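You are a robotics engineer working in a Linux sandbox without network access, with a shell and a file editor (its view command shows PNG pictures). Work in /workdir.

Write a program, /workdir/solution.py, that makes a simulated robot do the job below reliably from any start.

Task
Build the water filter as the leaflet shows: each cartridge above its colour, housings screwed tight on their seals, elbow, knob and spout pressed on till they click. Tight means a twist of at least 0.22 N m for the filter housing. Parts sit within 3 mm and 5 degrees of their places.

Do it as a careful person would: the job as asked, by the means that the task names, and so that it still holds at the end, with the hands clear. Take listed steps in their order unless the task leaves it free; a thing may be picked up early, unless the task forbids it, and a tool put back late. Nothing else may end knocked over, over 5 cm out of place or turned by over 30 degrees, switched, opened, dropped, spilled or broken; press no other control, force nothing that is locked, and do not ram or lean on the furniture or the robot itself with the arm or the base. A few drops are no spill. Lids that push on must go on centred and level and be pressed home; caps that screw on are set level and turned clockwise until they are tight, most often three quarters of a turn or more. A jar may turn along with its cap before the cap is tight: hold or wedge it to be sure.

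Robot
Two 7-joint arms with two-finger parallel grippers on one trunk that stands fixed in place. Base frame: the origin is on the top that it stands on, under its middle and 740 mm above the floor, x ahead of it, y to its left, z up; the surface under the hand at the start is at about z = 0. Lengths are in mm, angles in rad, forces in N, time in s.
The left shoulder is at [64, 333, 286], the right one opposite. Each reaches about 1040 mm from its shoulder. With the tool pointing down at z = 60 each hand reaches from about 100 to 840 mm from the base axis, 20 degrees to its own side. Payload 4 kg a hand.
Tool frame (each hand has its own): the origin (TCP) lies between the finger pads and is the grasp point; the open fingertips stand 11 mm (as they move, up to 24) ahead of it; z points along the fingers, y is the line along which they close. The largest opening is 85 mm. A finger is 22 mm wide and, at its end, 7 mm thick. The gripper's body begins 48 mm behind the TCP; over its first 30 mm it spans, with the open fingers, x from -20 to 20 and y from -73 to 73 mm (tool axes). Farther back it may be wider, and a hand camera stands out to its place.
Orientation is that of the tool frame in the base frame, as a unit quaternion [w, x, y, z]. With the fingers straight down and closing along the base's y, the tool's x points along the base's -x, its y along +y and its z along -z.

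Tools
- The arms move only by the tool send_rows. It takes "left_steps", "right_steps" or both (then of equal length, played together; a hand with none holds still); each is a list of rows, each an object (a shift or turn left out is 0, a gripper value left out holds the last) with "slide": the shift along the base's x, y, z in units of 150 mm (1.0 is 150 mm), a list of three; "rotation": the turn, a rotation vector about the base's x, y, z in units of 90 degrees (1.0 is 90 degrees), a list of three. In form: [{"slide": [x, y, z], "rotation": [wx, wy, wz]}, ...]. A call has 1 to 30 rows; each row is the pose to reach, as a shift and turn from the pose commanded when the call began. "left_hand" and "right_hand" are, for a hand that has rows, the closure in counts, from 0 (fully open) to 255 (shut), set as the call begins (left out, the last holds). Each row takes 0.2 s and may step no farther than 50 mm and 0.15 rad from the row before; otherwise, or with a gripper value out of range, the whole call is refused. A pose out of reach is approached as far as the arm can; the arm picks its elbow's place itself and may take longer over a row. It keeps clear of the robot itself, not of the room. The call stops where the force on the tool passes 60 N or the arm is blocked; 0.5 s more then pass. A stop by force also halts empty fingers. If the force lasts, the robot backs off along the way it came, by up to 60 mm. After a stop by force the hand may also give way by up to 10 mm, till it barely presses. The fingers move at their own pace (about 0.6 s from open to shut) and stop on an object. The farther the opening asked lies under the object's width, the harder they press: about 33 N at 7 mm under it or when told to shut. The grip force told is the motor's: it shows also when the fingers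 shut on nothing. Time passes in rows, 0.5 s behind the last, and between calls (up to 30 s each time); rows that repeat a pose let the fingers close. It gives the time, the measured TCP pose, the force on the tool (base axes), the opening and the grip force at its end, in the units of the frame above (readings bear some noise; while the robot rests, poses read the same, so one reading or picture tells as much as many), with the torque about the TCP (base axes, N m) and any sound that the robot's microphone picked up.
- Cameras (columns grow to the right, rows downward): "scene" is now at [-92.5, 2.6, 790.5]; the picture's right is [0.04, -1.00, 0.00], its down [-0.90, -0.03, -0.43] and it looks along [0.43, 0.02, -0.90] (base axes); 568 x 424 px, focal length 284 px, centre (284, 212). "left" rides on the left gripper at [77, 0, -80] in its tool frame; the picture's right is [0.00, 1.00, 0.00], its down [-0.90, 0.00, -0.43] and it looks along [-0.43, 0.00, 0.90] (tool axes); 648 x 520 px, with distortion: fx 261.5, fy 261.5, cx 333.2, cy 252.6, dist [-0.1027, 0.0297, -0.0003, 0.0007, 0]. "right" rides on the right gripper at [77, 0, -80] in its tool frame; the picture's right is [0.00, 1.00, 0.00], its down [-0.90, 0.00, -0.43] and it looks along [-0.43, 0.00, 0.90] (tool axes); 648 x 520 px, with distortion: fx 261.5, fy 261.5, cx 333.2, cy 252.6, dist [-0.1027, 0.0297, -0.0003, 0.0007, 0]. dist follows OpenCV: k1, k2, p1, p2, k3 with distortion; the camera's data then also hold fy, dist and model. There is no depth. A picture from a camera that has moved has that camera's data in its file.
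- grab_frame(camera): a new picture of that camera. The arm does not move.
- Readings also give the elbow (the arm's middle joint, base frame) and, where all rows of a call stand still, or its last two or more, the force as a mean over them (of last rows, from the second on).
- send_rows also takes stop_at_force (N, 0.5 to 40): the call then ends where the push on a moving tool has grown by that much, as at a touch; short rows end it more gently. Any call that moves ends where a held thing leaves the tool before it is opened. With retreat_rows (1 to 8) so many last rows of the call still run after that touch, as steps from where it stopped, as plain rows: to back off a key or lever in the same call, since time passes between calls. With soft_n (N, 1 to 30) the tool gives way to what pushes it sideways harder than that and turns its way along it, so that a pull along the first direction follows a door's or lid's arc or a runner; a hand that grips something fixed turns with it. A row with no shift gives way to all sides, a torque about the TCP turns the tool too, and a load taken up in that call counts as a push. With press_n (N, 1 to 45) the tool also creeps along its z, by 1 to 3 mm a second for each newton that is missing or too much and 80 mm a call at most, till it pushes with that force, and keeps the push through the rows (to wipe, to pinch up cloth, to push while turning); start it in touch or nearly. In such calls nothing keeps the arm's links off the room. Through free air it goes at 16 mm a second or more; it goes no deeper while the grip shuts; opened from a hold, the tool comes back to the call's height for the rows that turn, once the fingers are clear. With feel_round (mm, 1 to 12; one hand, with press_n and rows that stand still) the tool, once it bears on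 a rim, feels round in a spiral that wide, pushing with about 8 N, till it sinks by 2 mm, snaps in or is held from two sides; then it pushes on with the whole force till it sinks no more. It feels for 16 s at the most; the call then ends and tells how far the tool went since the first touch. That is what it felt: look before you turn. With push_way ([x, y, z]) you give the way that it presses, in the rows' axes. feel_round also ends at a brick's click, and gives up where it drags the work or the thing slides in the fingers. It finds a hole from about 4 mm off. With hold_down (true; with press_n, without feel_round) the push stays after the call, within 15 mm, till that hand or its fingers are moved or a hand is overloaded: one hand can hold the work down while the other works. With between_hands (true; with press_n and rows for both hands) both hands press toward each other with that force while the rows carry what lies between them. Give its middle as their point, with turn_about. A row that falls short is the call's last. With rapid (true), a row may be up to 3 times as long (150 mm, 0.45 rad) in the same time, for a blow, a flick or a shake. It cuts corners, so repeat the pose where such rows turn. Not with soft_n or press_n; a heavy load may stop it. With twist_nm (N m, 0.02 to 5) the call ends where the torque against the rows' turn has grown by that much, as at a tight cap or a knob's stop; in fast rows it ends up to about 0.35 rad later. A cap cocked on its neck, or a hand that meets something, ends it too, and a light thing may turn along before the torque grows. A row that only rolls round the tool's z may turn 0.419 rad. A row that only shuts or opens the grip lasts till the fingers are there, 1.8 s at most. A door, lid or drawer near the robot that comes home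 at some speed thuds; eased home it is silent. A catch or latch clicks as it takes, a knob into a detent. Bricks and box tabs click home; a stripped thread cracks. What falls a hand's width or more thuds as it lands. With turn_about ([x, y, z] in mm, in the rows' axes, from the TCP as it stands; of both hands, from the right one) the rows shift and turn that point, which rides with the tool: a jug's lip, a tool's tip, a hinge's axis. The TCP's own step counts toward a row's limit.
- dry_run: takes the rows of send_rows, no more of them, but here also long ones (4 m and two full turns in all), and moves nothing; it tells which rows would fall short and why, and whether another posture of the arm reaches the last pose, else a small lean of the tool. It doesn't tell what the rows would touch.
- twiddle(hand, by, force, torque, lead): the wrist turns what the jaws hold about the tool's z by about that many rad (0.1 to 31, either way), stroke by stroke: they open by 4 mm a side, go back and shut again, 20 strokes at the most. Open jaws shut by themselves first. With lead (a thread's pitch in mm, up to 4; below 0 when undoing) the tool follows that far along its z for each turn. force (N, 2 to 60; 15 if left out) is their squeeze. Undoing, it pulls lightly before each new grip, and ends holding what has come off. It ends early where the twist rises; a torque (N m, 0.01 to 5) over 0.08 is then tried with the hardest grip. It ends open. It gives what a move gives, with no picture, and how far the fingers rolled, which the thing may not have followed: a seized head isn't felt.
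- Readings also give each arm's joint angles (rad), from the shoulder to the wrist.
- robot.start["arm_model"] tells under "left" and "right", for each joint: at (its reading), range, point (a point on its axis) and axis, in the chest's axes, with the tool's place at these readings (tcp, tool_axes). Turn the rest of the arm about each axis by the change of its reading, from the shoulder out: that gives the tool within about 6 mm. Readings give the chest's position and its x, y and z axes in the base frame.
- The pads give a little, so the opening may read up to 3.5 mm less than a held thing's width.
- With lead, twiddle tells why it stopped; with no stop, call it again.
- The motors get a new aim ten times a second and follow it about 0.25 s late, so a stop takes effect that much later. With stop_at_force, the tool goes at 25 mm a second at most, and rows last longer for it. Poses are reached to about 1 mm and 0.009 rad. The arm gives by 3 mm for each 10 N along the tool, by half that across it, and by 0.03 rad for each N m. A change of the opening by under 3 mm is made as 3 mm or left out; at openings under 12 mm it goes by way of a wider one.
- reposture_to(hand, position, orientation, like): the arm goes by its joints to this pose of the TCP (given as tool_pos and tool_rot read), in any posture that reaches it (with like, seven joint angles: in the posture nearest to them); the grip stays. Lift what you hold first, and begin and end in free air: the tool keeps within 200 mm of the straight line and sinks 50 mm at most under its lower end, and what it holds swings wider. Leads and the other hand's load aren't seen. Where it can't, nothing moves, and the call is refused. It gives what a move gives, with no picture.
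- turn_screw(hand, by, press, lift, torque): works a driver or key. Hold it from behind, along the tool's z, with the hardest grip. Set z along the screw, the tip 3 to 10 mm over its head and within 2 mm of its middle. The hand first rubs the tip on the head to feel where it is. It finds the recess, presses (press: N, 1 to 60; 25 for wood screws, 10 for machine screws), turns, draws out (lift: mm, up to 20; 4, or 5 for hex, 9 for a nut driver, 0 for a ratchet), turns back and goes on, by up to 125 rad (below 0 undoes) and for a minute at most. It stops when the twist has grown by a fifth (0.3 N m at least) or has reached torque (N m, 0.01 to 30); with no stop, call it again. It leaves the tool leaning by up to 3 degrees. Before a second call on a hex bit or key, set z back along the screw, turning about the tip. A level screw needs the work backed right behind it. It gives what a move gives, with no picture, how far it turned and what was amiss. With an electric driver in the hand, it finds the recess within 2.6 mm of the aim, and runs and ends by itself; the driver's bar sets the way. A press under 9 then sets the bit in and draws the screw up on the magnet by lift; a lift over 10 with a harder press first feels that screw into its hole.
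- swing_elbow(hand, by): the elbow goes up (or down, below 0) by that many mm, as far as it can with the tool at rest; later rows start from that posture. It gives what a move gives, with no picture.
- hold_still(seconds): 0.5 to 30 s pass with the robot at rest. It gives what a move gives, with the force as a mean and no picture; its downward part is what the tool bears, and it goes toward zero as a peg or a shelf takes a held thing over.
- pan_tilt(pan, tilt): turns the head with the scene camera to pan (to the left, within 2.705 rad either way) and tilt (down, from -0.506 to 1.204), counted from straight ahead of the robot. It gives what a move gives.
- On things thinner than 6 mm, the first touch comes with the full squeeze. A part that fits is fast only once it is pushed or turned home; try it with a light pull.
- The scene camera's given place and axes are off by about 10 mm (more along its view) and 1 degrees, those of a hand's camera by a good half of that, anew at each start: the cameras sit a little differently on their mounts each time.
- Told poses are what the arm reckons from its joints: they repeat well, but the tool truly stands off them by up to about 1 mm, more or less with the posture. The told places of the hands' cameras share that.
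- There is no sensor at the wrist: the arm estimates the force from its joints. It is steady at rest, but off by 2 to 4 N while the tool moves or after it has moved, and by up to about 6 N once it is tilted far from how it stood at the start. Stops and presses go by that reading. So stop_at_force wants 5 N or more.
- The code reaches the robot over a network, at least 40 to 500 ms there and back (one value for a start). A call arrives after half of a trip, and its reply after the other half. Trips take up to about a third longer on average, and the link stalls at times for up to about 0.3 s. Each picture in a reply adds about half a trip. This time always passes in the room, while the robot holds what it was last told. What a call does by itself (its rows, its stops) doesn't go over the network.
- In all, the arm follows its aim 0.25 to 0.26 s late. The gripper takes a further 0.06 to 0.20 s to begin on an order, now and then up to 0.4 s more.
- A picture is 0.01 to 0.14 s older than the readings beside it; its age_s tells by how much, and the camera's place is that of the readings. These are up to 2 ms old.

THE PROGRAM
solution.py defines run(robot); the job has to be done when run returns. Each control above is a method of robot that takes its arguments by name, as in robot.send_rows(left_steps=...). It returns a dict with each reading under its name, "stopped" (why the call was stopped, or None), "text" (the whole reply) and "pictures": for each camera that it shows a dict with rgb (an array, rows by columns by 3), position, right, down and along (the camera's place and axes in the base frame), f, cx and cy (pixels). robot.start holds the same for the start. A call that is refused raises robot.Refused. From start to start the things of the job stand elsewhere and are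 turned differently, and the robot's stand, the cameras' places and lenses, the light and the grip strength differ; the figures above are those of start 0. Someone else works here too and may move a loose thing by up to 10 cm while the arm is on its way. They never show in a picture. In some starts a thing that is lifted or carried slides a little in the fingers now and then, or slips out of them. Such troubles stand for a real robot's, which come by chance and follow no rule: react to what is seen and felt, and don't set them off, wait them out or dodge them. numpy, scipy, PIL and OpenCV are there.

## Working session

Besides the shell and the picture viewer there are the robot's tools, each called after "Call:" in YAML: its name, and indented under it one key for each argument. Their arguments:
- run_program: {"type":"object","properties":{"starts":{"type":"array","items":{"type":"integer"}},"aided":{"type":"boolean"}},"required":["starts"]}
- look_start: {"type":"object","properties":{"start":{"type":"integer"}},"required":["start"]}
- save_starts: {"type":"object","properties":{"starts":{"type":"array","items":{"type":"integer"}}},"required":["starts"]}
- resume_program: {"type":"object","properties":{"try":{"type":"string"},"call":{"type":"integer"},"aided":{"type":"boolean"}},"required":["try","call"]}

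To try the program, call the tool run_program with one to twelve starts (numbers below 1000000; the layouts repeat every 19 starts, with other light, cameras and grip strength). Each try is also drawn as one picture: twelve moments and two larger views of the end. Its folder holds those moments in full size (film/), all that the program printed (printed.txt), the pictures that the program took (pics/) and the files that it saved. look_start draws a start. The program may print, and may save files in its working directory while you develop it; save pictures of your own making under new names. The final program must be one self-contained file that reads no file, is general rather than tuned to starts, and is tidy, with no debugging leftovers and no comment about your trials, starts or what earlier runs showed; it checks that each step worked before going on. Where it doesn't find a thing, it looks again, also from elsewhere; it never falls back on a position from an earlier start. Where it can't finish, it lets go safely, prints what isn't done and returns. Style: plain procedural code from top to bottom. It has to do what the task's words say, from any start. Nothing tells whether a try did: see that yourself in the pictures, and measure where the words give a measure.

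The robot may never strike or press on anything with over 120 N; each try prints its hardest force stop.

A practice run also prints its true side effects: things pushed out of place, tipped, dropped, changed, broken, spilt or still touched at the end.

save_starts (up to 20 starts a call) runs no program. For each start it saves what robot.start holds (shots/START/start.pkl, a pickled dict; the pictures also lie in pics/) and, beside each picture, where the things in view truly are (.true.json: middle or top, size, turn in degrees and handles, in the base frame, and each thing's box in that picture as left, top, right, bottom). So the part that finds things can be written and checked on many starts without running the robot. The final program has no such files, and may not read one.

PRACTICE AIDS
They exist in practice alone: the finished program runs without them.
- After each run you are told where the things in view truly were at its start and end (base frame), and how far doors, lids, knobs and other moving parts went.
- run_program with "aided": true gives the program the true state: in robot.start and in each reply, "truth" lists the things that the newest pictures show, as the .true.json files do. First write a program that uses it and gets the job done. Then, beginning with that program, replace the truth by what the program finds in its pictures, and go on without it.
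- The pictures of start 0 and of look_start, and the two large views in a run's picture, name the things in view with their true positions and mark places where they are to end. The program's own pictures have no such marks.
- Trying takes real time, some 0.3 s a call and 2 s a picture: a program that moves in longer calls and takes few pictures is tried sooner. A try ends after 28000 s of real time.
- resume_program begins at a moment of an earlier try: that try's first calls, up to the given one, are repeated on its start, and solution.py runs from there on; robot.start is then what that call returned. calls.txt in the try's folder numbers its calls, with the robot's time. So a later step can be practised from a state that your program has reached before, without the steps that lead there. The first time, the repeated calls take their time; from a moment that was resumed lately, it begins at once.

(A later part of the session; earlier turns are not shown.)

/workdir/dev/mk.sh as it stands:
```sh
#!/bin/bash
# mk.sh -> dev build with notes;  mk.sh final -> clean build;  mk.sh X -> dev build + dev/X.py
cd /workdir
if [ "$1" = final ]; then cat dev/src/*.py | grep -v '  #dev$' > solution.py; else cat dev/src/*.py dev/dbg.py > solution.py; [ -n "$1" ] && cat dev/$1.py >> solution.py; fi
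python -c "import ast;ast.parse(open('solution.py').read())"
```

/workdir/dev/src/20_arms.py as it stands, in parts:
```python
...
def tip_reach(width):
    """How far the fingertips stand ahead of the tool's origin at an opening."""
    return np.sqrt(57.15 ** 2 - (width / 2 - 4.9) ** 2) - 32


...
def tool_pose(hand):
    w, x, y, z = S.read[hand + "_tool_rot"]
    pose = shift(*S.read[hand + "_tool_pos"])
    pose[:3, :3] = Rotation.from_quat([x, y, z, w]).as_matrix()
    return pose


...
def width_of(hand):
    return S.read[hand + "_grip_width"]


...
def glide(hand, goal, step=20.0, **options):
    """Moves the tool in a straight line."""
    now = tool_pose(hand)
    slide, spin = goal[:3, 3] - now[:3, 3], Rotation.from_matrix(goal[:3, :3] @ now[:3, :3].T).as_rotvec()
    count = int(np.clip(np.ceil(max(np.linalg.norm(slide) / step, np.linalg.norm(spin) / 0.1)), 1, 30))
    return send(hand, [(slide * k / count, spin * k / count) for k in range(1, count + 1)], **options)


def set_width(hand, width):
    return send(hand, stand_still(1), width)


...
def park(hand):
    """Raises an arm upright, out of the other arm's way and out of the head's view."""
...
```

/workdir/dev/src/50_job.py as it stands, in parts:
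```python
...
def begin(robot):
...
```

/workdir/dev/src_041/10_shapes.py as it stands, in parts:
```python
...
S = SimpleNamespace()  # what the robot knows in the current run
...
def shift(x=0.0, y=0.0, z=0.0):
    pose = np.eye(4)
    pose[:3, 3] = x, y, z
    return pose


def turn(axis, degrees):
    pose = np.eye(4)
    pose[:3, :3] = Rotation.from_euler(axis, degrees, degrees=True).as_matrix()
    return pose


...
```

```bash
cd /workdir
grep -v "guess\|found" runs/042_start6/dbg.txt | cut -c1-190 | sed -n 1,60p; echo; grep -v "guess\|found" runs/042_start38/dbg.txt | cut -c1-190 | sed -n 20,40p
```

```text
  13 p013   19.6 head 0.76 0.68 520.0 filter base 0.00 at 383.8,101.3,25.0 tilt 0.0 yaw 0.0 | err 18.8,-8.7,0.0 true tilt 0 yaw -90.0
 144 p144  241.2 mounts {'scene': array([0., 0., 0., 0., 0., 0.]), 'left': array([-1.13,  1.98, -9.61,  0.56,  0.32, -0.24]), 'right': array([  1.38,   5.76, -10.69,  -0.55,  -0.08,   0.03])
 159 p159  297.5 bars [-0.25 -1.15 -0.71] [0.1  0.03 0.82] [1. 1. 1.]
 159 p159  297.5 move seal right (0, 0, 180, 0) open 18.0 last True cost 6.3
 171 p171  321.2 confirm seal 0.92 at 253.5,74.8,18.5 tilt 0.0 yaw -1.4 | err 0.5,0.8,-0.5 true tilt 0 yaw -85.0
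 173 p173  324.1 confirm seal 0.79 at 254.0,74.6,18.5 tilt 0.0 yaw -2.3 | err 1.0,0.6,-0.5 true tilt 0 yaw -85.0
 175 p173  328.7   send_rows right {'right_hand': 255} p [264.3, 55.5, 41.1] F [-0.7, -1.9, -1.5] w 7.2   
 176 p176  328.7 looks seal 0.88 at 253.4,76.1,20.4 tilt 1.3 yaw -2.0 | err 0.4,0.1,1.4 true tilt 0 yaw -87.0
 178 p178  331.5 held 0 prior seal 0.89 at 253.8,75.6,68.3 tilt 0.1 yaw -2.3 | err 0.8,-1.4,-0.7 true tilt 0 yaw -87.0
 182 p182  336.6 held 0 prior seal 0.90 at 364.7,194.9,89.4 tilt 0.2 yaw -29.7 | err 0.7,-1.1,-0.6 true tilt 0 yaw -114.0
 182 p182  336.6 confirm filter base 0.70 at 365.1,109.6,25.0 tilt 0.0 yaw 0.0 | err 0.1,-0.4,0.0 true tilt 0 yaw -90.0
 185 p185  339.9 held 0 prior seal 0.87 at 364.3,193.8,66.9 tilt 0.2 yaw -30.2 | err 0.3,-2.2,-1.1 true tilt 0 yaw -115.0
 185 p185  339.9 confirm filter base 0.65 at 365.5,109.6,25.0 tilt 0.0 yaw 0.0 | err 0.5,-0.4,0.0 true tilt 0 yaw -90.0
 193 p193  351.6 flat [17 10] [-0.89 -0.59 -0.43] [-0.22  0.26  0.29] seal 0.00 at 365.4,194.6,36.5 tilt 0.0 yaw -30.0 | err 0.4,-0.4,-6.5 true tilt 13 yaw -116.0
 198 p198  360.9 flat [17 17] [-1.04 -0.94 -0.83] [0.43 0.46 0.48] seal 0.00 at 365.4,194.6,36.5 tilt 0.0 yaw -30.0 | err 0.4,0.6,-0.5 true tilt 0 yaw -115.0
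 199 p199  360.9 confirm filter base 0.72 at 366.0,109.7,25.0 tilt 0.0 yaw -0.0 | err 1.0,-0.3,0.0 true tilt 0 yaw -90.0
 199 p199  360.9 seated seal 0.99 at 366.6,193.7,37.0 tilt 0.2 yaw -30.9 | err 1.6,-0.3,0.0 true tilt 0 yaw -115.0
 199 p199  360.9 move seal right (0, 0, 0, 0) open 18.0 last True cost 5.8
 203 p203  366.9 confirm seal 0.90 at 246.4,158.7,18.5 tilt 0.0 yaw -1.5 | err 1.4,-0.3,-0.5 true tilt 0 yaw -85.0
 205 p205  369.5 confirm seal 0.88 at 246.6,158.7,18.5 tilt 0.0 yaw -2.7 | err 1.6,-0.3,-0.5 true tilt 0 yaw -85.0
 207 p205  373.6   send_rows right {'right_hand': 255} p [236.2, 178.6, 41.5] F [0.9, -0.5, 1.3] w 7.2   
 208 p208  373.6 looks seal 0.88 at 246.8,157.6,20.6 tilt 1.1 yaw -3.0 | err 0.8,-0.4,1.6 true tilt 0 yaw -82.0
 210 p210  376.7 held 0 prior seal 0.97 at 246.9,159.1,69.1 tilt 0.2 yaw -2.7 | err 0.9,0.1,0.1 true tilt 0 yaw -82.0
 211 p210  379.3   reposture_to right {} p [367.0, 132.7, 112.7] F [-2.5, 0.4, 0.3] w 0.0  stopped (right hand): the held thing left the tool; the commanded pose is now the measured one 
 211 p210  379.3 SETBACK the seal slipped out of the fingers
 230 p230  409.3 confirm filter base 0.90 at 364.8,109.5,25.0 tilt 0.0 yaw 0.1 | err -0.2,-0.5,0.0 true tilt 0 yaw -90.0
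 230 p230  409.3 confirm seal board 0.93 at 252.6,73.3,12.0 tilt 0.0 yaw 5.3 | err -0.4,-0.7,0.0 true tilt 0 yaw -85.0
 230 p230  409.3 confirm housing 0.99 at 247.8,342.9,26.3 tilt 91.7 yaw -172.3 | err -0.2,-0.1,0.3 true tilt 92 yaw 98.0
 230 p230  409.3 confirm housing 0.99 at 268.6,459.2,26.3 tilt 91.7 yaw 131.7 | err -0.4,1.2,0.3 true tilt 92 yaw 41.0
 230 p230  409.3 confirm housing 0.90 at 427.2,382.1,26.3 tilt 91.7 yaw 158.9 | err 0.2,0.1,0.3 true tilt 92 yaw 69.0
 230 p230  409.3 confirm orange cartridge 0.78 at 165.8,188.7,40.0 tilt 0.0 yaw 3.3 | err -1.2,-0.3,0.0 true tilt 0 yaw 163.0
 230 p230  409.3 confirm white cartridge 0.83 at 466.0,31.8,40.0 tilt 0.0 yaw -1.3 | err -0.0,-1.2,0.0 true tilt 0 yaw -56.0
 230 p230  409.3 confirm elbow 0.92 at 464.5,442.0,9.0 tilt 90.2 yaw -84.6 | err -0.5,-0.0,1.0 true tilt 90 yaw -85.0
 230 p230  409.3 confirm seal 0.97 at 260.7,-11.1,18.5 tilt 0.0 yaw -0.5 | err -0.3,-1.1,-0.5 true tilt 0 yaw -85.0
 230 p230  409.3 move seal right (0, 0, 180, 0) open 18.0 last True cost 3.9
 242 p242  443.3 confirm seal 0.57 at 291.7,100.3,18.5 tilt 0.0 yaw 1.7 | err -0.3,-0.7,9.5 true tilt 14 yaw 80.0
 244 p244  445.9 confirm seal 0.46 at 291.6,99.9,18.5 tilt 0.0 yaw -3.8 | err -0.4,-1.1,9.5 true tilt 14 yaw 80.0
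 246 p244  450.8   send_rows right {'right_hand': 255} p [289.4, 77.4, 41.6] F [0.6, 0.0, 1.1] w 0.0   
 247 p244  451.9 SETBACK the seal was not gripped as meant
 269 p269  487.0 confirm filter base 0.87 at 364.5,109.6,25.0 tilt 0.0 yaw 0.0 | err -0.5,-0.4,0.0 true tilt 0 yaw -90.0
 269 p269  487.0 confirm seal board 0.90 at 252.3,73.8,12.0 tilt 0.0 yaw 5.3 | err -0.7,-0.2,0.0 true tilt 0 yaw -85.0
 269 p269  487.0 confirm housing 0.93 at 247.7,342.6,26.3 tilt 91.7 yaw -172.3 | err -0.3,-0.4,0.3 true tilt 92 yaw 98.0
 269 p269  487.0 confirm housing 0.97 at 268.6,458.6,26.3 tilt 91.7 yaw 131.5 | err -0.4,0.6,0.3 true tilt 92 yaw 41.0
 269 p269  487.0 confirm housing 0.93 at 427.0,382.1,26.3 tilt 91.7 yaw 158.8 | err 0.0,0.1,0.3 true tilt 92 yaw 69.0
 269 p269  487.0 confirm orange cartridge 0.83 at 165.9,188.7,40.0 tilt 0.0 yaw 0.3 | err -1.1,-0.3,0.0 true tilt 0 yaw 163.0
 269 p269  487.0 confirm black cartridge 0.76 at 456.7,-37.4,40.0 tilt 0.0 yaw -4.2 | err -0.3,-0.4,0.0 true tilt 0 yaw -64.0
 269 p269  487.0 confirm white cartridge 0.82 at 465.9,31.9,40.0 tilt 0.0 yaw -2.1 | err -0.1,-1.1,0.0 true tilt 0 yaw -56.0
 269 p269  487.0 confirm knob 1.00 at 401.7,-169.8,11.5 tilt 0.0 yaw 0.0 | err -0.3,-0.8,-0.5 true tilt 0 yaw -65.0
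 269 p269  487.0 confirm elbow 0.90 at 463.9,441.3,9.0 tilt 90.1 yaw -84.5 | err -1.1,-0.7,1.0 true tilt 90 yaw -85.0
 269 p269  487.0 confirm seal 0.97 at 260.4,-10.8,18.5 tilt 0.0 yaw -0.3 | err -0.6,-0.8,-0.5 true tilt 0 yaw -85.0
 269 p269  487.0 confirm spout 0.85 at 464.6,-117.0,9.2 tilt 94.7 yaw -60.7 | err -1.4,-1.0,0.2 true tilt 94 yaw -140.0
 269 p269  487.0 move seal right (0, 0, 180, 0) open 18.0 last True cost 4.0
 281 p281  519.3 confirm seal 0.57 at 291.6,99.4,18.5 tilt 0.0 yaw 8.2 | err -0.4,-1.6,9.5 true tilt 14 yaw 80.0
 283 p283  522.0 confirm seal 0.52 at 291.9,99.5,18.5 tilt 0.0 yaw 6.5 | err -0.1,-1.5,9.5 true tilt 14 yaw 80.0
 285 p283  525.9   send_rows right {'right_hand': 255} p [294.7, 78.0, 41.6] F [-0.9, -0.9, 1.0] w 0.0   
 286 p283  527.1 SETBACK the seal was not gripped as meant
 308 p308  561.0 confirm filter base 0.87 at 364.5,109.8,25.0 tilt 0.0 yaw 0.1 | err -0.5,-0.2,0.0 true tilt 0 yaw -90.0
 308 p308  561.0 confirm seal board 0.89 at 252.6,74.0,12.0 tilt 0.0 yaw 5.4 | err -0.4,-0.0,0.0 true tilt 0 yaw -85.0
 308 p308  561.0 confirm housing 0.93 at 247.8,342.8,26.3 tilt 91.7 yaw -172.3 | err -0.2,-0.2,0.3 true tilt 92 yaw 98.0
 308 p308  561.0 confirm housing 0.96 at 268.6,458.8,26.3 tilt 91.7 yaw 131.5 | err -0.4,0.8,0.3 true tilt 92 yaw 41.0

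 217 p215  373.8   send_rows right {'right_hand': 255} p [254.0, 56.7, 41.8] F [2.5, -0.9, -1.3] w 7.2   
 218 p218  373.8 looks seal 0.58 at 252.7,79.8,20.1 tilt 1.2 yaw 2.7 | err -0.3,-0.2,1.1 true tilt 0 yaw -89.0
 220 p220  377.4 held 0 prior seal 0.77 at 253.1,79.4,68.7 tilt 0.2 yaw 2.5 | err 0.1,-0.6,-0.3 true tilt 0 yaw -89.0
 222 p220  380.3   reposture_to right {} p [306.2, 26.9, 101.3] F [1.1, -0.5, -2.0] w 0.0  stopped (right hand): the held thing left the tool; the commanded pose is now the measured one 
 222 p220  380.3 SETBACK the seal slipped out of the fingers
 244 p244  413.6 confirm filter base 0.91 at 365.2,10.4,25.0 tilt 0.0 yaw -0.0 | err 0.2,0.4,0.0 true tilt 0 yaw -90.0
 244 p244  413.6 confirm seal board 0.88 at 254.0,-6.1,12.0 tilt 0.0 yaw 0.7 | err -0.0,-0.1,0.0 true tilt 0 yaw -89.0
 244 p244  413.6 confirm housing 0.95 at 239.4,304.0,26.3 tilt 91.7 yaw -175.9 | err 0.4,1.0,0.3 true tilt 92 yaw 94.0
 244 p244  413.6 confirm housing 0.94 at 345.7,262.2,26.3 tilt 91.7 yaw -170.0 | err 0.7,1.2,0.3 true tilt 92 yaw 100.0
 244 p244  413.6 confirm black cartridge 0.75 at 96.4,15.9,40.0 tilt 0.0 yaw -3.7 | err -0.6,-0.1,0.0 true tilt 0 yaw 74.0
 244 p244  413.6 confirm elbow 0.99 at 168.7,-47.3,8.9 tilt 90.4 yaw 157.6 | err -0.3,0.7,0.9 true tilt 90 yaw 158.0
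 244 p244  413.6 confirm seal 0.95 at 255.2,-91.0,18.5 tilt 0.0 yaw 1.3 | err 0.2,-0.0,-0.5 true tilt 0 yaw -89.0
 374 p374  633.9 confirm filter base 0.91 at 365.2,10.4,25.0 tilt 0.0 yaw -0.0 | err 0.2,0.4,0.0 true tilt 0 yaw -90.0
 374 p374  633.9 confirm seal board 0.88 at 254.0,-6.1,12.0 tilt 0.0 yaw 0.7 | err -0.0,-0.1,0.0 true tilt 0 yaw -89.0
 374 p374  633.9 confirm housing 0.97 at 239.7,304.0,26.3 tilt 91.7 yaw -175.9 | err 0.7,1.0,0.3 true tilt 92 yaw 94.0
 374 p374  633.9 confirm housing 0.93 at 345.5,261.9,26.3 tilt 91.7 yaw -169.8 | err 0.5,0.9,0.3 true tilt 92 yaw 100.0
 374 p374  633.9 confirm housing 0.87 at 436.7,372.9,26.3 tilt 91.7 yaw 87.7 | err -0.3,1.9,0.3 true tilt 92 yaw -2.0
 374 p374  633.9 confirm orange cartridge 0.79 at 263.9,-243.6,40.0 tilt 0.0 yaw -4.3 | err 0.9,0.4,0.0 true tilt 0 yaw -15.0
 374 p374  633.9 confirm black cartridge 0.80 at 96.5,16.0,40.0 tilt 0.0 yaw -3.0 | err -0.5,-0.0,0.0 true tilt 0 yaw 74.0
 374 p374  633.9 confirm white cartridge 0.73 at 411.4,-309.8,40.0 tilt 0.0 yaw 6.4 | err 0.4,0.2,0.0 true tilt 0 yaw 155.0
 374 p374  633.9 confirm knob 1.00 at 473.0,-188.2,11.5 tilt 0.0 yaw 2.3 | err 0.0,-0.2,-0.5 true tilt 0 yaw 31.0
```

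```bash
cd /workdir; grep -c "held " runs/042_start*/dbg.txt; grep "SLID" runs/042_start*/dbg.txt runs/028_start*/dbg.txt | cut -c1-200; cat > dev/x1.py <<'E'

def _run(robot):
    begin(robot); S.wall=450; S.furniture=[]; h='right'
    T=robot.start['truth']
    def tr(p):
        t=robot.grab_frame(camera=h)['truth']; t=[u for u in t if u['name']=='housing seal']
        u=min(t,key=lambda u:np.linalg.norm(np.subtract(u['centre'][:2],p[:2]))); return (np.subtract(u['centre'],[*p,0]).astype(int).tolist(),u['tilt'])
    park('left')
    def at(x,y,z,w,lean=0,roll=0): return shift(x,y,z)@turn('y',lean)@turn('z',-90+roll)@turn('y',180)@shift(z=-tip_reach(w))
    seals=sorted([u['centre'][:2] for u in T if u['name']=='housing seal'],key=lambda c:-c[1])
    for (x,y),z in zip(seals,(11,11,16.3)):
        set_width(h,20); glide(h,at(x-22.5,y,80,7)); glide(h,at(x-22.5,y,z,7),8)
        set_width(h,0); w=width_of(h); t0=S.read['clock']; out=[]
        r=glide(h,at(x-22.5,y,75,7),8)
        for k in range(8):
            if width_of(h)<3: break
            r=glide(h,at(x-22.5+100*(1-k%2),y,75,7),25)
            if k%2: out.append(tr((x,y)))
        print(z,w,width_of(h),r['stopped'],round(S.read['clock']-t0),r[h+'_tool_pos'],out)
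        if width_of(h)>3: glide(h,at(x-22.5,y,z+.5,7),8)
        set_width(h,20); glide(h,shift(z=60)@tool_pose(h))
E
dev/mk.sh x1
```

```text
runs/042_start3/dbg.txt:12
runs/042_start38/dbg.txt:5
runs/042_start4/dbg.txt:50
runs/042_start5/dbg.txt:60
runs/042_start6/dbg.txt:5
runs/042_start7/dbg.txt:48
runs/042_start4/dbg.txt: 301 p301  453.2 SLID black cartridge 0.79 at 365.0,60.7,94.6 tilt 7.4 yaw -29.5 | err 1.0,1.7,-3.4 true tilt 1 yaw -71.0
runs/042_start4/dbg.txt: 456 p456  739.9 SLID housing 0.86 at 369.5,-190.5,151.1 tilt 2.5 yaw 60.3 | err 0.5,0.5,1.1 true tilt 0 yaw 150.0
runs/042_start5/dbg.txt: 323 p323  609.6 SLID black cartridge 0.69 at 364.4,61.5,96.0 tilt 3.1 yaw 59.8 | err -0.6,1.5,-2.0 true tilt 0 yaw 90.0
runs/042_start5/dbg.txt: 886 p886 1889.6 SLID spout 0.77 at 254.5,-166.4,46.4 tilt 89.4 yaw 91.2 | err -0.5,0.6,3.4 true tilt 92 yaw 50.0
runs/042_start7/dbg.txt: 400 p400  645.6 SLID housing 0.68 at 126.5,-131.8,150.9 tilt 4.9 yaw -60.0 | err -2.5,0.2,0.9 true tilt 2 yaw 30.0
runs/042_start7/dbg.txt: 479 p479  846.4 SLID housing 0.79 at 129.6,-130.4,151.1 tilt 0.3 yaw -29.8 | err -0.4,1.6,1.1 true tilt 2 yaw 60.0
runs/042_start7/dbg.txt: 514 p514  899.4 SLID housing 0.78 at 363.3,62.0,188.7 tilt 0.9 yaw 30.1 | err -0.7,3.0,-1.3 true tilt 0 yaw 114.0
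runs/042_start7/dbg.txt: 561 p561 1043.2 SLID housing 0.83 at 265.5,289.9,53.5 tilt 0.1 yaw 180.0 | err -1.5,-0.1,-0.5 true tilt 1 yaw -85.0
runs/042_start7/dbg.txt: 684 p684 1318.8 SLID elbow 0.77 at 234.9,-138.4,64.6 tilt 14.8 yaw 84.6 | err -2.1,1.6,0.6 true tilt 19 yaw 155.0
runs/042_start7/dbg.txt: 768 p768 1446.4 SLID spout 0.84 at 367.4,-81.3,137.1 tilt 4.7 yaw 178.3 | err 1.4,3.7,0.1 true tilt 2 yaw -92.0
runs/028_start0/dbg.txt: 164 p164  401.4 SLID black cartridge 0.67 at 97.1,16.0,94.2 tilt 4.0 yaw 2.9 | err 0.1,0.0,4.2 true tilt 0 yaw 74.0
runs/028_start0/dbg.txt: 170 p170  418.1 SLID black cartridge 0.78 at 366.2,9.2,93.4 tilt 7.2 yaw -90.6 | err 1.2,-0.8,0.4 true tilt 4 yaw -19.0
runs/028_start0/dbg.txt: 197 p197  480.1 SLID orange cartridge 0.80 at 365.6,-79.2,98.9 tilt 2.2 yaw 29.9 | err -0.4,-3.2,-0.1 true tilt 0 yaw 10.0
runs/028_start0/dbg.txt: 270 p270  768.2 SLID housing 0.87 at 366.0,98.5,138.2 tilt 12.6 yaw -88.2 | err -0.0,-1.5,5.2 true tilt 12 yaw -16.0
runs/028_start0/dbg.txt: 272 p272  771.2 SLID housing 0.92 at 362.9,99.9,189.9 tilt 12.4 yaw -60.2 | err 3.9,-5.1,1.9 true tilt 27 yaw 8.0
runs/028_start0/dbg.txt: 276 p276  780.1 SLID housing 0.93 at 476.2,-119.1,148.1 tilt 1.9 yaw -89.6 | err 0.2,-6.1,3.1 true tilt 15 yaw -21.0
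runs/028_start0/dbg.txt: 279 p279  785.3 SLID housing 0.97 at 473.9,-114.4,89.4 tilt 1.6 yaw -90.2 | err -0.1,0.6,4.4 true tilt 0 yaw -22.0
runs/028_start0/dbg.txt: 284 p284  793.1 SLID housing 0.49 at 475.3,-112.9,76.6 tilt 11.0 yaw -90.0 | err 0.3,3.1,-8.4 true tilt 0 yaw -21.0
runs/028_start0/dbg.txt: 286 p286  800.6 SLID housing 0.42 at 475.8,-116.2,176.7 tilt 1.9 yaw -90.5 | err 1.8,-2.2,-10.3 true tilt 26 yaw -22.0
runs/028_start0/dbg.txt: 288 p288  805.9 SLID housing 0.65 at 475.8,-122.0,159.6 tilt 9.4 yaw -90.1 | err 1.8,-4.0,-2.4 true tilt 19 yaw -22.0
runs/028_start0/dbg.txt: 291 p291  814.3 SLID housing 0.96 at 473.9,-112.8,89.6 tilt 3.1 yaw -89.8 | err 0.9,0.2,4.6 true tilt 0 yaw -22.0
runs/028_start0/dbg.txt: 296 p296  822.4 SLID housing 0.46 at 474.8,-116.8,85.1 tilt 8.9 yaw -89.9 | err 0.8,-3.8,0.1 true tilt 0 yaw -22.0
runs/028_start0/dbg.txt: 298 p298  830.3 SLID housing 0.49 at 473.7,-126.9,188.4 tilt 2.9 yaw -90.2 | err -0.3,-6.9,2.4 true tilt 26 yaw -22.0
runs/028_start0/dbg.txt: 300 p300  836.1 SLID housing 0.75 at 344.7,-232.7,152.0 tilt 12.4 yaw -119.6 | err -0.3,-0.7,3.0 true tilt 16 yaw -49.0
runs/028_start0/dbg.txt: 303 p303  843.0 SLID housing 0.87 at 341.4,-233.3,88.0 tilt 0.8 yaw -120.6 | err 1.4,0.7,3.0 true tilt 0 yaw -52.0
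runs/028_start0/dbg.txt: 308 p308  852.3 SLID housing 0.44 at 339.5,-238.6,75.4 tilt 5.8 yaw -120.6 | err -3.5,-7.6,-9.6 true tilt 0 yaw -53.0
runs/028_start0/dbg.txt: 310 p310  860.4 SLID housing 0.60 at 339.2,-237.0,170.1 tilt 20.0 yaw -121.4 | err 3.2,6.0,-13.9 true tilt 25 yaw -54.0
runs/028_start0/dbg.txt: 312 p312  868.4 SLID housing 0.66 at 334.6,-246.8,270.9 tilt 42.5 yaw -122.8 | err 0.6,1.2,2.9 true tilt 48 yaw -46.0
runs/028_start0/dbg.txt: 313 p313  868.4 SLID housing 0.79 at 334.5,-246.9,271.0 tilt 49.1 yaw -123.4 | err 0.5,1.1,3.0 true tilt 48 yaw -46.0
runs/028_start1/dbg.txt: 558 p558 1290.5 SLID spout 0.67 at 170.5,-230.0,111.5 tilt 3.3 yaw -8.2 | err 0.5,1.0,1.5 true tilt 3 yaw 85.0
runs/028_start16/dbg.txt: 103 p103  213.8 SLID seal 0.78 at 265.1,256.8,66.9 tilt 5.6 yaw -1.4 | err 1.1,0.8,0.9 true tilt 6 yaw -87.0
runs/028_start16/dbg.txt: 105 p105  216.0 SLID seal 0.97 at 365.1,276.5,87.8 tilt 4.2 yaw -29.4 | err 1.1,0.5,-0.2 true tilt 3 yaw -116.0
```

Call:
run_program:
  starts: [57,38,19]
  aided: true

```text
start 57: the program ran to its end; ended at 81 s after 52 calls; force stops 0; side effects: none; picture: runs/043_start57/film.png
truly, at the start (base frame, mm): housing seal middle [253.0, 79.0, 19.0], turned -89.0 degrees; sediment cartridge middle [411.0, -310.0, 40.0], turned 155.0 degrees; housing seal middle [254.0, -6.0, 19.0], turned -89.0 degrees; carbon cartridge middle [97.0, 16.0, 40.0], turned 74.0 degrees; housing seal middle [255.0, -91.0, 19.0], turned -89.0 degrees; mineral cartridge middle [263.0, -244.0, 40.0], turned -15.0 degrees; filter housing middle [437.0, 371.0, 26.0], turned -2.0 degrees; filter housing middle [345.0, 261.0, 26.0], turned 100.0 degrees; filter housing middle [239.0, 303.0, 26.0], turned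 94.0 degrees; inlet elbow middle [169.0, -48.0, 8.0], turned 158.0 degrees; valve knob middle [473.0, -188.0, 12.0], turned 31.0 degrees; swivel spout middle [452.0, -253.0, 9.0], turned -77.0 degrees; filter base middle [365.0, 10.0, 25.0], turned -90.0 degrees; filter leaflet middle [610.0, 123.0, 133.0], turned -87.0 degrees; seal board middle [254.0, -6.0, 12.0], turned -89.0 degrees
truly, at the end (base frame, mm): housing seal middle [249.0, 80.0, 19.0], turned -89.0 degrees; sediment cartridge middle [411.0, -310.0, 40.0], turned 155.0 degrees; housing seal middle [255.0, -5.0, 19.0], turned -92.0 degrees; carbon cartridge middle [97.0, 16.0, 40.0], turned 74.0 degrees; housing seal middle [248.0, -90.0, 19.0], turned -89.0 degrees; mineral cartridge middle [263.0, -244.0, 40.0], turned -15.0 degrees; filter housing middle [437.0, 371.0, 26.0], turned -2.0 degrees; filter housing middle [345.0, 261.0, 26.0], turned 100.0 degrees; filter housing middle [239.0, 303.0, 26.0], turned 94.0 degrees; inlet elbow middle [169.0, -48.0, 8.0], turned 158.0 degrees; valve knob middle [473.0, -188.0, 12.0], turned 31.0 degrees; swivel spout middle [452.0, -253.0, 9.0], turned -77.0 degrees; seal board middle [246.0, -5.0, 12.0], turned -88.0 degrees; filter base middle [365.0, 10.0, 25.0], turned -90.0 degrees; new tap cartridge middle [244.0, -395.0, 37.0], turned -90.0 degrees; knurled clamp ring middle [320.0, -390.0, 12.0], turned -90.0 degrees
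11 7.2 7.2 None 17 [229.9, 78.9, 100.6] [([0, 0, 81], 4), ([0, 0, 81], 4), ([1, -1, 81], 4), ([0, 0, 81], 4)]
11 7.2 7.2 None 17 [230.9, -6.2, 100.1] [([0, 0, 79], 1), ([1, 0, 79], 1), ([0, 0, 79], 1), ([0, 0, 79], 0)]
16.3 0.0 0.0 None 2 [233.0, -91.1, 100.9] []
real 47 cpu 2

start 38: the program ran to its end; ended at 84 s after 52 calls; force stops 0; side effects: none; picture: runs/043_start38/film.png
truly, at the start (base frame, mm): housing seal middle [253.0, 79.0, 19.0], turned -89.0 degrees; sediment cartridge middle [411.0, -310.0, 40.0], turned 155.0 degrees; housing seal middle [254.0, -6.0, 19.0], turned -89.0 degrees; carbon cartridge middle [97.0, 16.0, 40.0], turned 74.0 degrees; housing seal middle [255.0, -91.0, 19.0], turned -89.0 degrees; mineral cartridge middle [263.0, -244.0, 40.0], turned -15.0 degrees; filter housing middle [437.0, 371.0, 26.0], turned -2.0 degrees; filter housing middle [345.0, 261.0, 26.0], turned 100.0 degrees; filter housing middle [239.0, 303.0, 26.0], turned 94.0 degrees; inlet elbow middle [169.0, -48.0, 8.0], turned 158.0 degrees; valve knob middle [473.0, -188.0, 12.0], turned 31.0 degrees; swivel spout middle [452.0, -253.0, 9.0], turned -77.0 degrees; filter base middle [365.0, 10.0, 25.0], turned -90.0 degrees; seal board middle [254.0, -6.0, 12.0], turned -89.0 degrees; filter leaflet middle [610.0, 123.0, 133.0], turned -87.0 degrees; tap cover middle [400.0, -385.0, 19.0], turned -90.0 degrees
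truly, at the end (base frame, mm): housing seal middle [250.0, 80.0, 19.0], turned -90.0 degrees; sediment cartridge middle [411.0, -310.0, 40.0], turned 155.0 degrees; housing seal middle [255.0, -7.0, 19.0], turned -90.0 degrees; carbon cartridge middle [97.0, 16.0, 40.0], turned 74.0 degrees; housing seal middle [245.0, -90.0, 19.0], turned -89.0 degrees; mineral cartridge middle [263.0, -244.0, 40.0], turned -15.0 degrees; filter housing middle [437.0, 371.0, 26.0], turned -2.0 degrees; filter housing middle [345.0, 261.0, 26.0], turned 100.0 degrees; filter housing middle [239.0, 303.0, 26.0], turned 94.0 degrees; inlet elbow middle [169.0, -48.0, 8.0], turned 158.0 degrees; valve knob middle [473.0, -188.0, 12.0], turned 31.0 degrees; swivel spout middle [452.0, -253.0, 9.0], turned -77.0 degrees; seal board middle [244.0, -5.0, 12.0], turned -89.0 degrees; filter base middle [365.0, 10.0, 25.0], turned -90.0 degrees; new tap cartridge middle [244.0, -395.0, 37.0], turned -90.0 degrees; knurled clamp ring middle [320.0, -390.0, 12.0], turned -90.0 degrees
11 7.2 7.2 None 18 [230.7, 78.6, 100.8] [([0, 0, 80], 4), ([1, 0, 80], 4), ([0, -1, 80], 4), ([1, -1, 80], 4)]
11 6.8 6.8 None 18 [230.4, -5.9, 100.8] [([0, 0, 79], 1), ([0, 0, 81], 0), ([1, 0, 82], 0), ([0, 0, 82], 0)]
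16.3 0.0 0.0 None 2 [232.4, -91.4, 100.3] []
real 45 cpu 2

start 19: the program ran to its end; ended at 74 s after 51 calls; force stops 0; side effects: none; picture: runs/043_start19/film.png
truly, at the start (base frame, mm): housing seal middle [253.0, 78.0, 19.0], turned -89.0 degrees; sediment cartridge middle [411.0, -310.0, 40.0], turned 155.0 degrees; housing seal middle [254.0, -7.0, 19.0], turned -89.0 degrees; carbon cartridge middle [97.0, 16.0, 40.0], turned 74.0 degrees; housing seal middle [255.0, -92.0, 19.0], turned -89.0 degrees; mineral cartridge middle [263.0, -244.0, 40.0], turned -15.0 degrees; filter housing middle [437.0, 371.0, 26.0], turned -2.0 degrees; filter housing middle [345.0, 261.0, 26.0], turned 100.0 degrees; filter housing middle [239.0, 303.0, 26.0], turned 94.0 degrees; inlet elbow middle [169.0, -48.0, 8.0], turned 158.0 degrees; valve knob middle [473.0, -189.0, 12.0], turned 31.0 degrees; swivel spout middle [452.0, -253.0, 9.0], turned -77.0 degrees; filter base middle [365.0, 10.0, 25.0], turned -90.0 degrees; filter leaflet middle [610.0, 123.0, 133.0], turned -87.0 degrees; seal board middle [254.0, -7.0, 12.0], turned -89.0 degrees; tap cover middle [400.0, -385.0, 19.0], turned -90.0 degrees
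truly, at the end (base frame, mm): housing seal middle [249.0, 78.0, 19.0], turned -91.0 degrees; sediment cartridge middle [411.0, -310.0, 40.0], turned 155.0 degrees; housing seal middle [255.0, -7.0, 19.0], turned -88.0 degrees; carbon cartridge middle [97.0, 16.0, 40.0], turned 74.0 degrees; housing seal middle [247.0, -92.0, 19.0], turned -89.0 degrees; mineral cartridge middle [263.0, -244.0, 40.0], turned -15.0 degrees; filter housing middle [437.0, 371.0, 26.0], turned -2.0 degrees; filter housing middle [345.0, 261.0, 26.0], turned 100.0 degrees; filter housing middle [239.0, 303.0, 26.0], turned 94.0 degrees; inlet elbow middle [169.0, -48.0, 8.0], turned 158.0 degrees; valve knob middle [473.0, -189.0, 12.0], turned 31.0 degrees; swivel spout middle [452.0, -253.0, 9.0], turned -77.0 degrees; seal board middle [245.0, -6.0, 12.0], turned -88.0 degrees; filter base middle [365.0, 10.0, 25.0], turned -90.0 degrees; new tap cartridge middle [243.0, -395.0, 37.0], turned -90.0 degrees; knurled clamp ring middle [320.0, -390.0, 12.0], turned -90.0 degrees
11 7.1 7.1 None 15 [230.6, 77.8, 101.0] [([1, 0, 80], 7), ([2, 1, 81], 7), ([1, 1, 82], 7), ([1, 0, 82], 7)]
11 7.1 7.1 None 15 [231.8, -7.6, 100.3] [([1, -1, 80], 1), ([1, 0, 79], 1), ([1, 0, 80], 1), ([1, -1, 79], 1)]
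16.3 0.0 0.0 None 2 [233.0, -91.6, 100.5] []
real 42 cpu 2
```

```bash
cd /workdir; cat > dev/x1.py <<'E'

def _run(robot):
    begin(robot); S.wall=450; S.furniture=[]; h='right'
    def tr():
        t=robot.grab_frame(camera=h)['truth']; u=[u for u in t if u['name']=='mineral cartridge'][0]
        return np.array(u['centre']),u['tilt']
    park('left')
    def at(x,y,z): return shift(x,y,z)@turn('z',-90)@turn('y',180)@shift(z=-tip_reach(33))
    x,y=263,-244
    glide(h,at(x,y,200))
    for n in range(9):
        (x,y,z),tilt=tr()
        if tilt>10: print('fell',x,y,z); break
        set_width(h,55); glide(h,at(x,y,110)); glide(h,at(x,y,54),8)
        set_width(h,0); t0=S.read['clock']; out=[]
        r=glide(h,at(x,y,104),8)
        for k in range(5):
            c,t=tr(); out.append(f"{np.round(c-tool_pose(h)[:3,3]+[0,0,37.7]).astype(int).tolist()}{t}".replace(' ',''))
            if width_of(h)<3 or k==4: break
            r=glide(h,at(x+60*(1-k%2),y,104),15)
        print(n,width_of(h),r['stopped'] or '',round(S.read['clock']-t0),*out)
        if width_of(h)>3: glide(h,at(x,y,54),8,stop_at_force=8)
        set_width(h,55); glide(h,shift(z=60)@tool_pose(h))
E
dev/mk.sh x1
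```

```text
(no output)
```

Call:
run_program:
  starts: [57,38]
  aided: true

```text
start 57: the program ran to its end; ended at 211 s after 168 calls; force stops 0; side effects: none; picture: runs/044_start57/film.png
truly, at the start (base frame, mm): housing seal middle [253.0, 79.0, 19.0], turned -89.0 degrees; sediment cartridge middle [411.0, -310.0, 40.0], turned 155.0 degrees; housing seal middle [254.0, -6.0, 19.0], turned -89.0 degrees; carbon cartridge middle [97.0, 16.0, 40.0], turned 74.0 degrees; housing seal middle [255.0, -91.0, 19.0], turned -89.0 degrees; mineral cartridge middle [263.0, -244.0, 40.0], turned -15.0 degrees; filter housing middle [437.0, 371.0, 26.0], turned -2.0 degrees; filter housing middle [345.0, 261.0, 26.0], turned 100.0 degrees; filter housing middle [239.0, 303.0, 26.0], turned 94.0 degrees; inlet elbow middle [169.0, -48.0, 8.0], turned 158.0 degrees; valve knob middle [473.0, -188.0, 12.0], turned 31.0 degrees; swivel spout middle [452.0, -253.0, 9.0], turned -77.0 degrees; filter base middle [365.0, 10.0, 25.0], turned -90.0 degrees; filter leaflet middle [610.0, 123.0, 133.0], turned -87.0 degrees; seal board middle [254.0, -6.0, 12.0], turned -89.0 degrees
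truly, at the end (base frame, mm): housing seal middle [253.0, 79.0, 19.0], turned -89.0 degrees; sediment cartridge middle [411.0, -310.0, 40.0], turned 155.0 degrees; housing seal middle [254.0, -6.0, 19.0], turned -89.0 degrees; carbon cartridge middle [97.0, 16.0, 40.0], turned 74.0 degrees; housing seal middle [255.0, -91.0, 19.0], turned -89.0 degrees; mineral cartridge middle [258.0, -241.0, 40.0], turned -14.0 degrees; filter housing middle [437.0, 371.0, 26.0], turned -2.0 degrees; filter housing middle [345.0, 261.0, 26.0], turned 100.0 degrees; filter housing middle [239.0, 303.0, 26.0], turned 94.0 degrees; inlet elbow middle [169.0, -48.0, 8.0], turned 158.0 degrees; valve knob middle [473.0, -188.0, 12.0], turned 31.0 degrees; swivel spout middle [452.0, -253.0, 9.0], turned -77.0 degrees; new tap cartridge middle [244.0, -395.0, 37.0], turned -90.0 degrees; knurled clamp ring middle [320.0, -390.0, 12.0], turned -90.0 degrees; tap cover middle [400.0, -385.0, 19.0], turned -90.0 degrees; slip washer middle [240.0, -460.0, 3.0], turned -90.0 degrees
0 33.6  10 [0,0,-1]0 [0,1,0]0 [0,0,-1]1 [0,0,0]0 [0,0,-1]0
1 33.6  10 [0,0,0]0 [0,0,0]1 [0,-1,1]0 [0,0,0]0 [0,-1,0]1
2 33.6  10 [0,0,0]0 [0,-1,0]0 [0,-1,-1]0 [0,-1,-1]0 [0,0,-1]0
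3 33.6  10 [0,0,0]1 [0,0,0]0 [0,-1,0]0 [-1,0,0]0 [0,0,0]1
4 33.6  10 [1,0,0]0 [0,0,0]1 [1,0,-1]0 [0,0,-1]1 [0,0,-1]1
5 33.6  10 [0,-1,0]0 [0,-1,0]0 [0,-1,0]0 [0,0,0]0 [0,0,0]0
6 33.6  10 [0,0,-1]0 [0,0,-1]0 [1,-1,0]0 [0,0,-1]0 [0,0,-1]0
7 33.6  10 [0,-1,0]0 [-1,0,0]0 [1,0,0]0 [0,0,0]0 [0,0,-1]1
8 33.6  10 [0,0,0]0 [0,0,0]1 [0,0,0]1 [0,-1,0]0 [1,0,0]0
real 121 cpu 4

start 38: the program ran to its end; ended at 198 s after 150 calls; force stops 0; side effects: none; picture: runs/044_start38/film.png
truly, at the start (base frame, mm): housing seal middle [253.0, 79.0, 19.0], turned -89.0 degrees; sediment cartridge middle [411.0, -310.0, 40.0], turned 155.0 degrees; housing seal middle [254.0, -6.0, 19.0], turned -89.0 degrees; carbon cartridge middle [97.0, 16.0, 40.0], turned 74.0 degrees; housing seal middle [255.0, -91.0, 19.0], turned -89.0 degrees; mineral cartridge middle [263.0, -244.0, 40.0], turned -15.0 degrees; filter housing middle [437.0, 371.0, 26.0], turned -2.0 degrees; filter housing middle [345.0, 261.0, 26.0], turned 100.0 degrees; filter housing middle [239.0, 303.0, 26.0], turned 94.0 degrees; inlet elbow middle [169.0, -48.0, 8.0], turned 158.0 degrees; valve knob middle [473.0, -188.0, 12.0], turned 31.0 degrees; swivel spout middle [452.0, -253.0, 9.0], turned -77.0 degrees; filter base middle [365.0, 10.0, 25.0], turned -90.0 degrees; seal board middle [254.0, -6.0, 12.0], turned -89.0 degrees; filter leaflet middle [610.0, 123.0, 133.0], turned -87.0 degrees; tap cover middle [400.0, -385.0, 19.0], turned -90.0 degrees
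truly, at the end (base frame, mm): housing seal middle [253.0, 79.0, 19.0], turned -89.0 degrees; sediment cartridge middle [411.0, -310.0, 40.0], turned 155.0 degrees; housing seal middle [254.0, -6.0, 19.0], turned -89.0 degrees; carbon cartridge middle [97.0, 16.0, 40.0], turned 74.0 degrees; housing seal middle [255.0, -91.0, 19.0], turned -89.0 degrees; mineral cartridge middle [261.0, -241.0, 40.0], turned -30.0 degrees; filter housing middle [437.0, 371.0, 26.0], turned -2.0 degrees; filter housing middle [345.0, 261.0, 26.0], turned 100.0 degrees; filter housing middle [239.0, 303.0, 26.0], turned 94.0 degrees; inlet elbow middle [169.0, -48.0, 8.0], turned 158.0 degrees; valve knob middle [473.0, -188.0, 12.0], turned 31.0 degrees; swivel spout middle [452.0, -253.0, 9.0], turned -77.0 degrees; new tap cartridge middle [244.0, -395.0, 37.0], turned -90.0 degrees; knurled clamp ring middle [320.0, -390.0, 12.0], turned -90.0 degrees; tap cover middle [400.0, -385.0, 19.0], turned -90.0 degrees; slip washer middle [240.0, -460.0, 3.0], turned -90.0 degrees
0 0.0 stopped in row 6 (right hand): the held thing left the tool; the commanded pose is now the measured one 2 [2,0,-38]0
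1 33.7  11 [0,1,-1]0 [-1,1,0]0 [0,1,0]0 [0,1,0]0 [0,0,0]0
2 33.7  11 [0,0,-1]1 [-1,0,0]0 [0,0,0]0 [0,0,0]0 [0,0,-1]0
3 33.7  11 [-1,0,0]0 [-1,1,0]0 [1,0,0]0 [0,0,0]0 [0,0,0]0
4 33.7  11 [0,0,0]0 [0,0,0]0 [0,0,-1]0 [-1,0,-1]0 [-1,0,0]0
5 33.7  11 [0,-1,0]0 [-1,-1,0]0 [-1,-1,0]1 [-1,-1,0]0 [-1,-1,0]0
6 33.7  11 [0,0,-2]0 [0,0,-1]0 [0,0,-2]0 [-1,0,-2]0 [0,0,-1]0
7 33.7  11 [0,1,-1]0 [0,1,0]1 [-1,0,0]1 [0,1,0]0 [0,0,-1]0
8 0.0 stopped in row 6 (right hand): the held thing left the tool; the commanded pose is now the measured one 2 [0,1,-41]0
real 107 cpu 3
```

```bash
cd /workdir
cat > dev/x1.py <<'E'

def _run(robot):
    begin(robot); S.wall=450; S.furniture=[]; h='right'
    T=robot.start['truth']
    def tr(p):
        t=robot.grab_frame(camera=h)['truth']; t=[u for u in t if u['name']=='housing seal']
        u=min(t,key=lambda u:np.linalg.norm(np.subtract(u['centre'][:2],p[:2]))); return (np.subtract(u['centre'],[*p,0]).astype(int).tolist(),u['tilt'])
    park('left')
    def at(x,y,z,w,lean=0,roll=0): return shift(x,y,z)@turn('y',lean)@turn('z',-90+roll)@turn('y',180)@shift(z=-tip_reach(w))
    seals=sorted([u['centre'][:2] for u in T if u['name']=='housing seal'],key=lambda c:-c[1])
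    for (x,y),zs in zip(seals,((16.3,15.3,14.3),(17.3,17.3,16.8),(18,18,16.3))):
      for z in zs:
        d=tr((x,y))[0]; x+=d[0]; y+=d[1]
        if d[2]!=19: break
        set_width(h,18); glide(h,at(x-22.5,y,60,7)); r=glide(h,at(x-22.5,y,z,7),6); f=r[h+'_contact_force'][2]
        r=set_width(h,0); w=width_of(h); out=[]; zz=r[h+'_tool_pos'][2]-tip_reach(7)
        r=glide(h,at(x-22.5,y,66,7),8)
        for k in range(4):
            if width_of(h)<3: break
            r=glide(h,at(x-22.5,y,66+60*(1-k%2),7),30)
            if k%2: out.append(tr((x,y)))
        print(z,round(zz,1),f,w,width_of(h),(r['stopped'] or '')[:16],out)
        if width_of(h)>3: glide(h,at(x-22.5,y,17,7),8)
        set_width(h,18); glide(h,shift(z=50)@tool_pose(h))
E
dev/mk.sh x1
```

```text
(no output)
```

Call:
run_program:
  starts: [57,19]
  aided: true

```text
start 57: the program ran to its end; ended at 111 s after 80 calls; force stops 0; side effects: none; picture: runs/045_start57/film.png
truly, at the start (base frame, mm): housing seal middle [253.0, 79.0, 19.0], turned -89.0 degrees; sediment cartridge middle [411.0, -310.0, 40.0], turned 155.0 degrees; housing seal middle [254.0, -6.0, 19.0], turned -89.0 degrees; carbon cartridge middle [97.0, 16.0, 40.0], turned 74.0 degrees; housing seal middle [255.0, -91.0, 19.0], turned -89.0 degrees; mineral cartridge middle [263.0, -244.0, 40.0], turned -15.0 degrees; filter housing middle [437.0, 371.0, 26.0], turned -2.0 degrees; filter housing middle [345.0, 261.0, 26.0], turned 100.0 degrees; filter housing middle [239.0, 303.0, 26.0], turned 94.0 degrees; inlet elbow middle [169.0, -48.0, 8.0], turned 158.0 degrees; valve knob middle [473.0, -188.0, 12.0], turned 31.0 degrees; swivel spout middle [452.0, -253.0, 9.0], turned -77.0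 degrees; filter base middle [365.0, 10.0, 25.0], turned -90.0 degrees; filter leaflet middle [610.0, 123.0, 133.0], turned -87.0 degrees; seal board middle [254.0, -6.0, 12.0], turned -89.0 degrees
truly, at the end (base frame, mm): housing seal middle [190.0, 67.0, 3.0], turned -65.0 degrees; sediment cartridge middle [411.0, -310.0, 40.0], turned 155.0 degrees; housing seal middle [260.0, -7.0, 19.0], turned -89.0 degrees; carbon cartridge middle [97.0, 16.0, 40.0], turned 74.0 degrees; housing seal middle [262.0, -91.0, 19.0], turned -89.0 degrees; mineral cartridge middle [263.0, -244.0, 40.0], turned -15.0 degrees; filter housing middle [437.0, 371.0, 26.0], turned -2.0 degrees; filter housing middle [345.0, 261.0, 26.0], turned 100.0 degrees; filter housing middle [239.0, 303.0, 26.0], turned 94.0 degrees; inlet elbow middle [169.0, -48.0, 8.0], turned 158.0 degrees; valve knob middle [473.0, -188.0, 12.0], turned 31.0 degrees; swivel spout middle [452.0, -253.0, 9.0], turned -77.0 degrees; seal board middle [257.0, -6.0, 12.0], turned -89.0 degrees; filter base middle [365.0, 10.0, 25.0], turned -90.0 degrees; new tap cartridge middle [244.0, -395.0, 37.0], turned -90.0 degrees; knurled clamp ring middle [320.0, -390.0, 12.0], turned -90.0 degrees
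16.3 17.4 2.8 6.8 0.0 stopped in row 3 [([1, 0, 67], 1)]
17.3 17.3 1.0 0.0 0.0  []
17.3 18.0 3.4 0.0 0.0  []
16.8 17.2 3.3 6.8 6.8  [([1, 0, 68], 2), ([1, -1, 68], 2)]
18 18.5 1.8 0.0 0.0  []
18 18.3 3.6 0.0 0.0  []
16.3 17.0 1.6 6.8 6.8  [([1, 0, 68], 3), ([1, 0, 68], 3)]
real 53 cpu 2

start 19: the program ran to its end; ended at 163 s after 139 calls; force stops 0; side effects: none; picture: runs/045_start19/film.png
truly, at the start (base frame, mm): housing seal middle [253.0, 78.0, 19.0], turned -89.0 degrees; sediment cartridge middle [411.0, -310.0, 40.0], turned 155.0 degrees; housing seal middle [254.0, -7.0, 19.0], turned -89.0 degrees; carbon cartridge middle [97.0, 16.0, 40.0], turned 74.0 degrees; housing seal middle [255.0, -92.0, 19.0], turned -89.0 degrees; mineral cartridge middle [263.0, -244.0, 40.0], turned -15.0 degrees; filter housing middle [437.0, 371.0, 26.0], turned -2.0 degrees; filter housing middle [345.0, 261.0, 26.0], turned 100.0 degrees; filter housing middle [239.0, 303.0, 26.0], turned 94.0 degrees; inlet elbow middle [169.0, -48.0, 8.0], turned 158.0 degrees; valve knob middle [473.0, -189.0, 12.0], turned 31.0 degrees; swivel spout middle [452.0, -253.0, 9.0], turned -77.0 degrees; filter base middle [365.0, 10.0, 25.0], turned -90.0 degrees; filter leaflet middle [610.0, 123.0, 133.0], turned -87.0 degrees; seal board middle [254.0, -7.0, 12.0], turned -89.0 degrees; tap cover middle [400.0, -385.0, 19.0], turned -90.0 degrees
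truly, at the end (base frame, mm): housing seal middle [256.0, 78.0, 19.0], turned -91.0 degrees; sediment cartridge middle [411.0, -310.0, 40.0], turned 155.0 degrees; housing seal middle [255.0, -6.0, 19.0], turned -90.0 degrees; carbon cartridge middle [97.0, 16.0, 40.0], turned 74.0 degrees; housing seal middle [255.0, -92.0, 19.0], turned -91.0 degrees; mineral cartridge middle [263.0, -244.0, 40.0], turned -15.0 degrees; filter housing middle [437.0, 371.0, 26.0], turned -2.0 degrees; filter housing middle [345.0, 261.0, 26.0], turned 100.0 degrees; filter housing middle [239.0, 303.0, 26.0], turned 94.0 degrees; inlet elbow middle [169.0, -48.0, 8.0], turned 158.0 degrees; valve knob middle [473.0, -189.0, 12.0], turned 31.0 degrees; swivel spout middle [452.0, -253.0, 9.0], turned -77.0 degrees; seal board middle [250.0, -6.0, 12.0], turned -88.0 degrees; filter base middle [365.0, 10.0, 25.0], turned -90.0 degrees; new tap cartridge middle [243.0, -395.0, 37.0], turned -90.0 degrees; knurled clamp ring middle [320.0, -390.0, 12.0], turned -90.0 degrees
16.3 15.9 -1.4 6.9 6.9  [([1, 0, 68], 2), ([1, 0, 68], 2)]
15.3 15.6 -0.3 7.1 6.9  [([1, 1, 69], 3), ([2, 0, 69], 3)]
14.3 15.3 1.5 7.1 7.1  [([1, 1, 71], 5), ([2, 0, 70], 4)]
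17.3 16.4 -1.8 7.1 7.1  [([1, -1, 68], 3), ([1, 0, 69], 3)]
17.3 16.9 -0.9 6.9 6.9  [([1, 0, 68], 3), ([1, 0, 69], 3)]
16.8 16.2 0.0 6.9 6.9  [([1, 0, 70], 4), ([1, 0, 69], 4)]
18 17.7 -1.7 6.9 6.9  [([1, 1, 67], 1), ([1, 0, 67], 1)]
18 17.6 -0.9 6.9 6.9  [([1, 1, 67], 2), ([1, 0, 67], 1)]
16.3 16.0 -1.5 6.9 6.9  [([2, 0, 68], 1), ([1, 0, 69], 1)]
real 92 cpu 2
```

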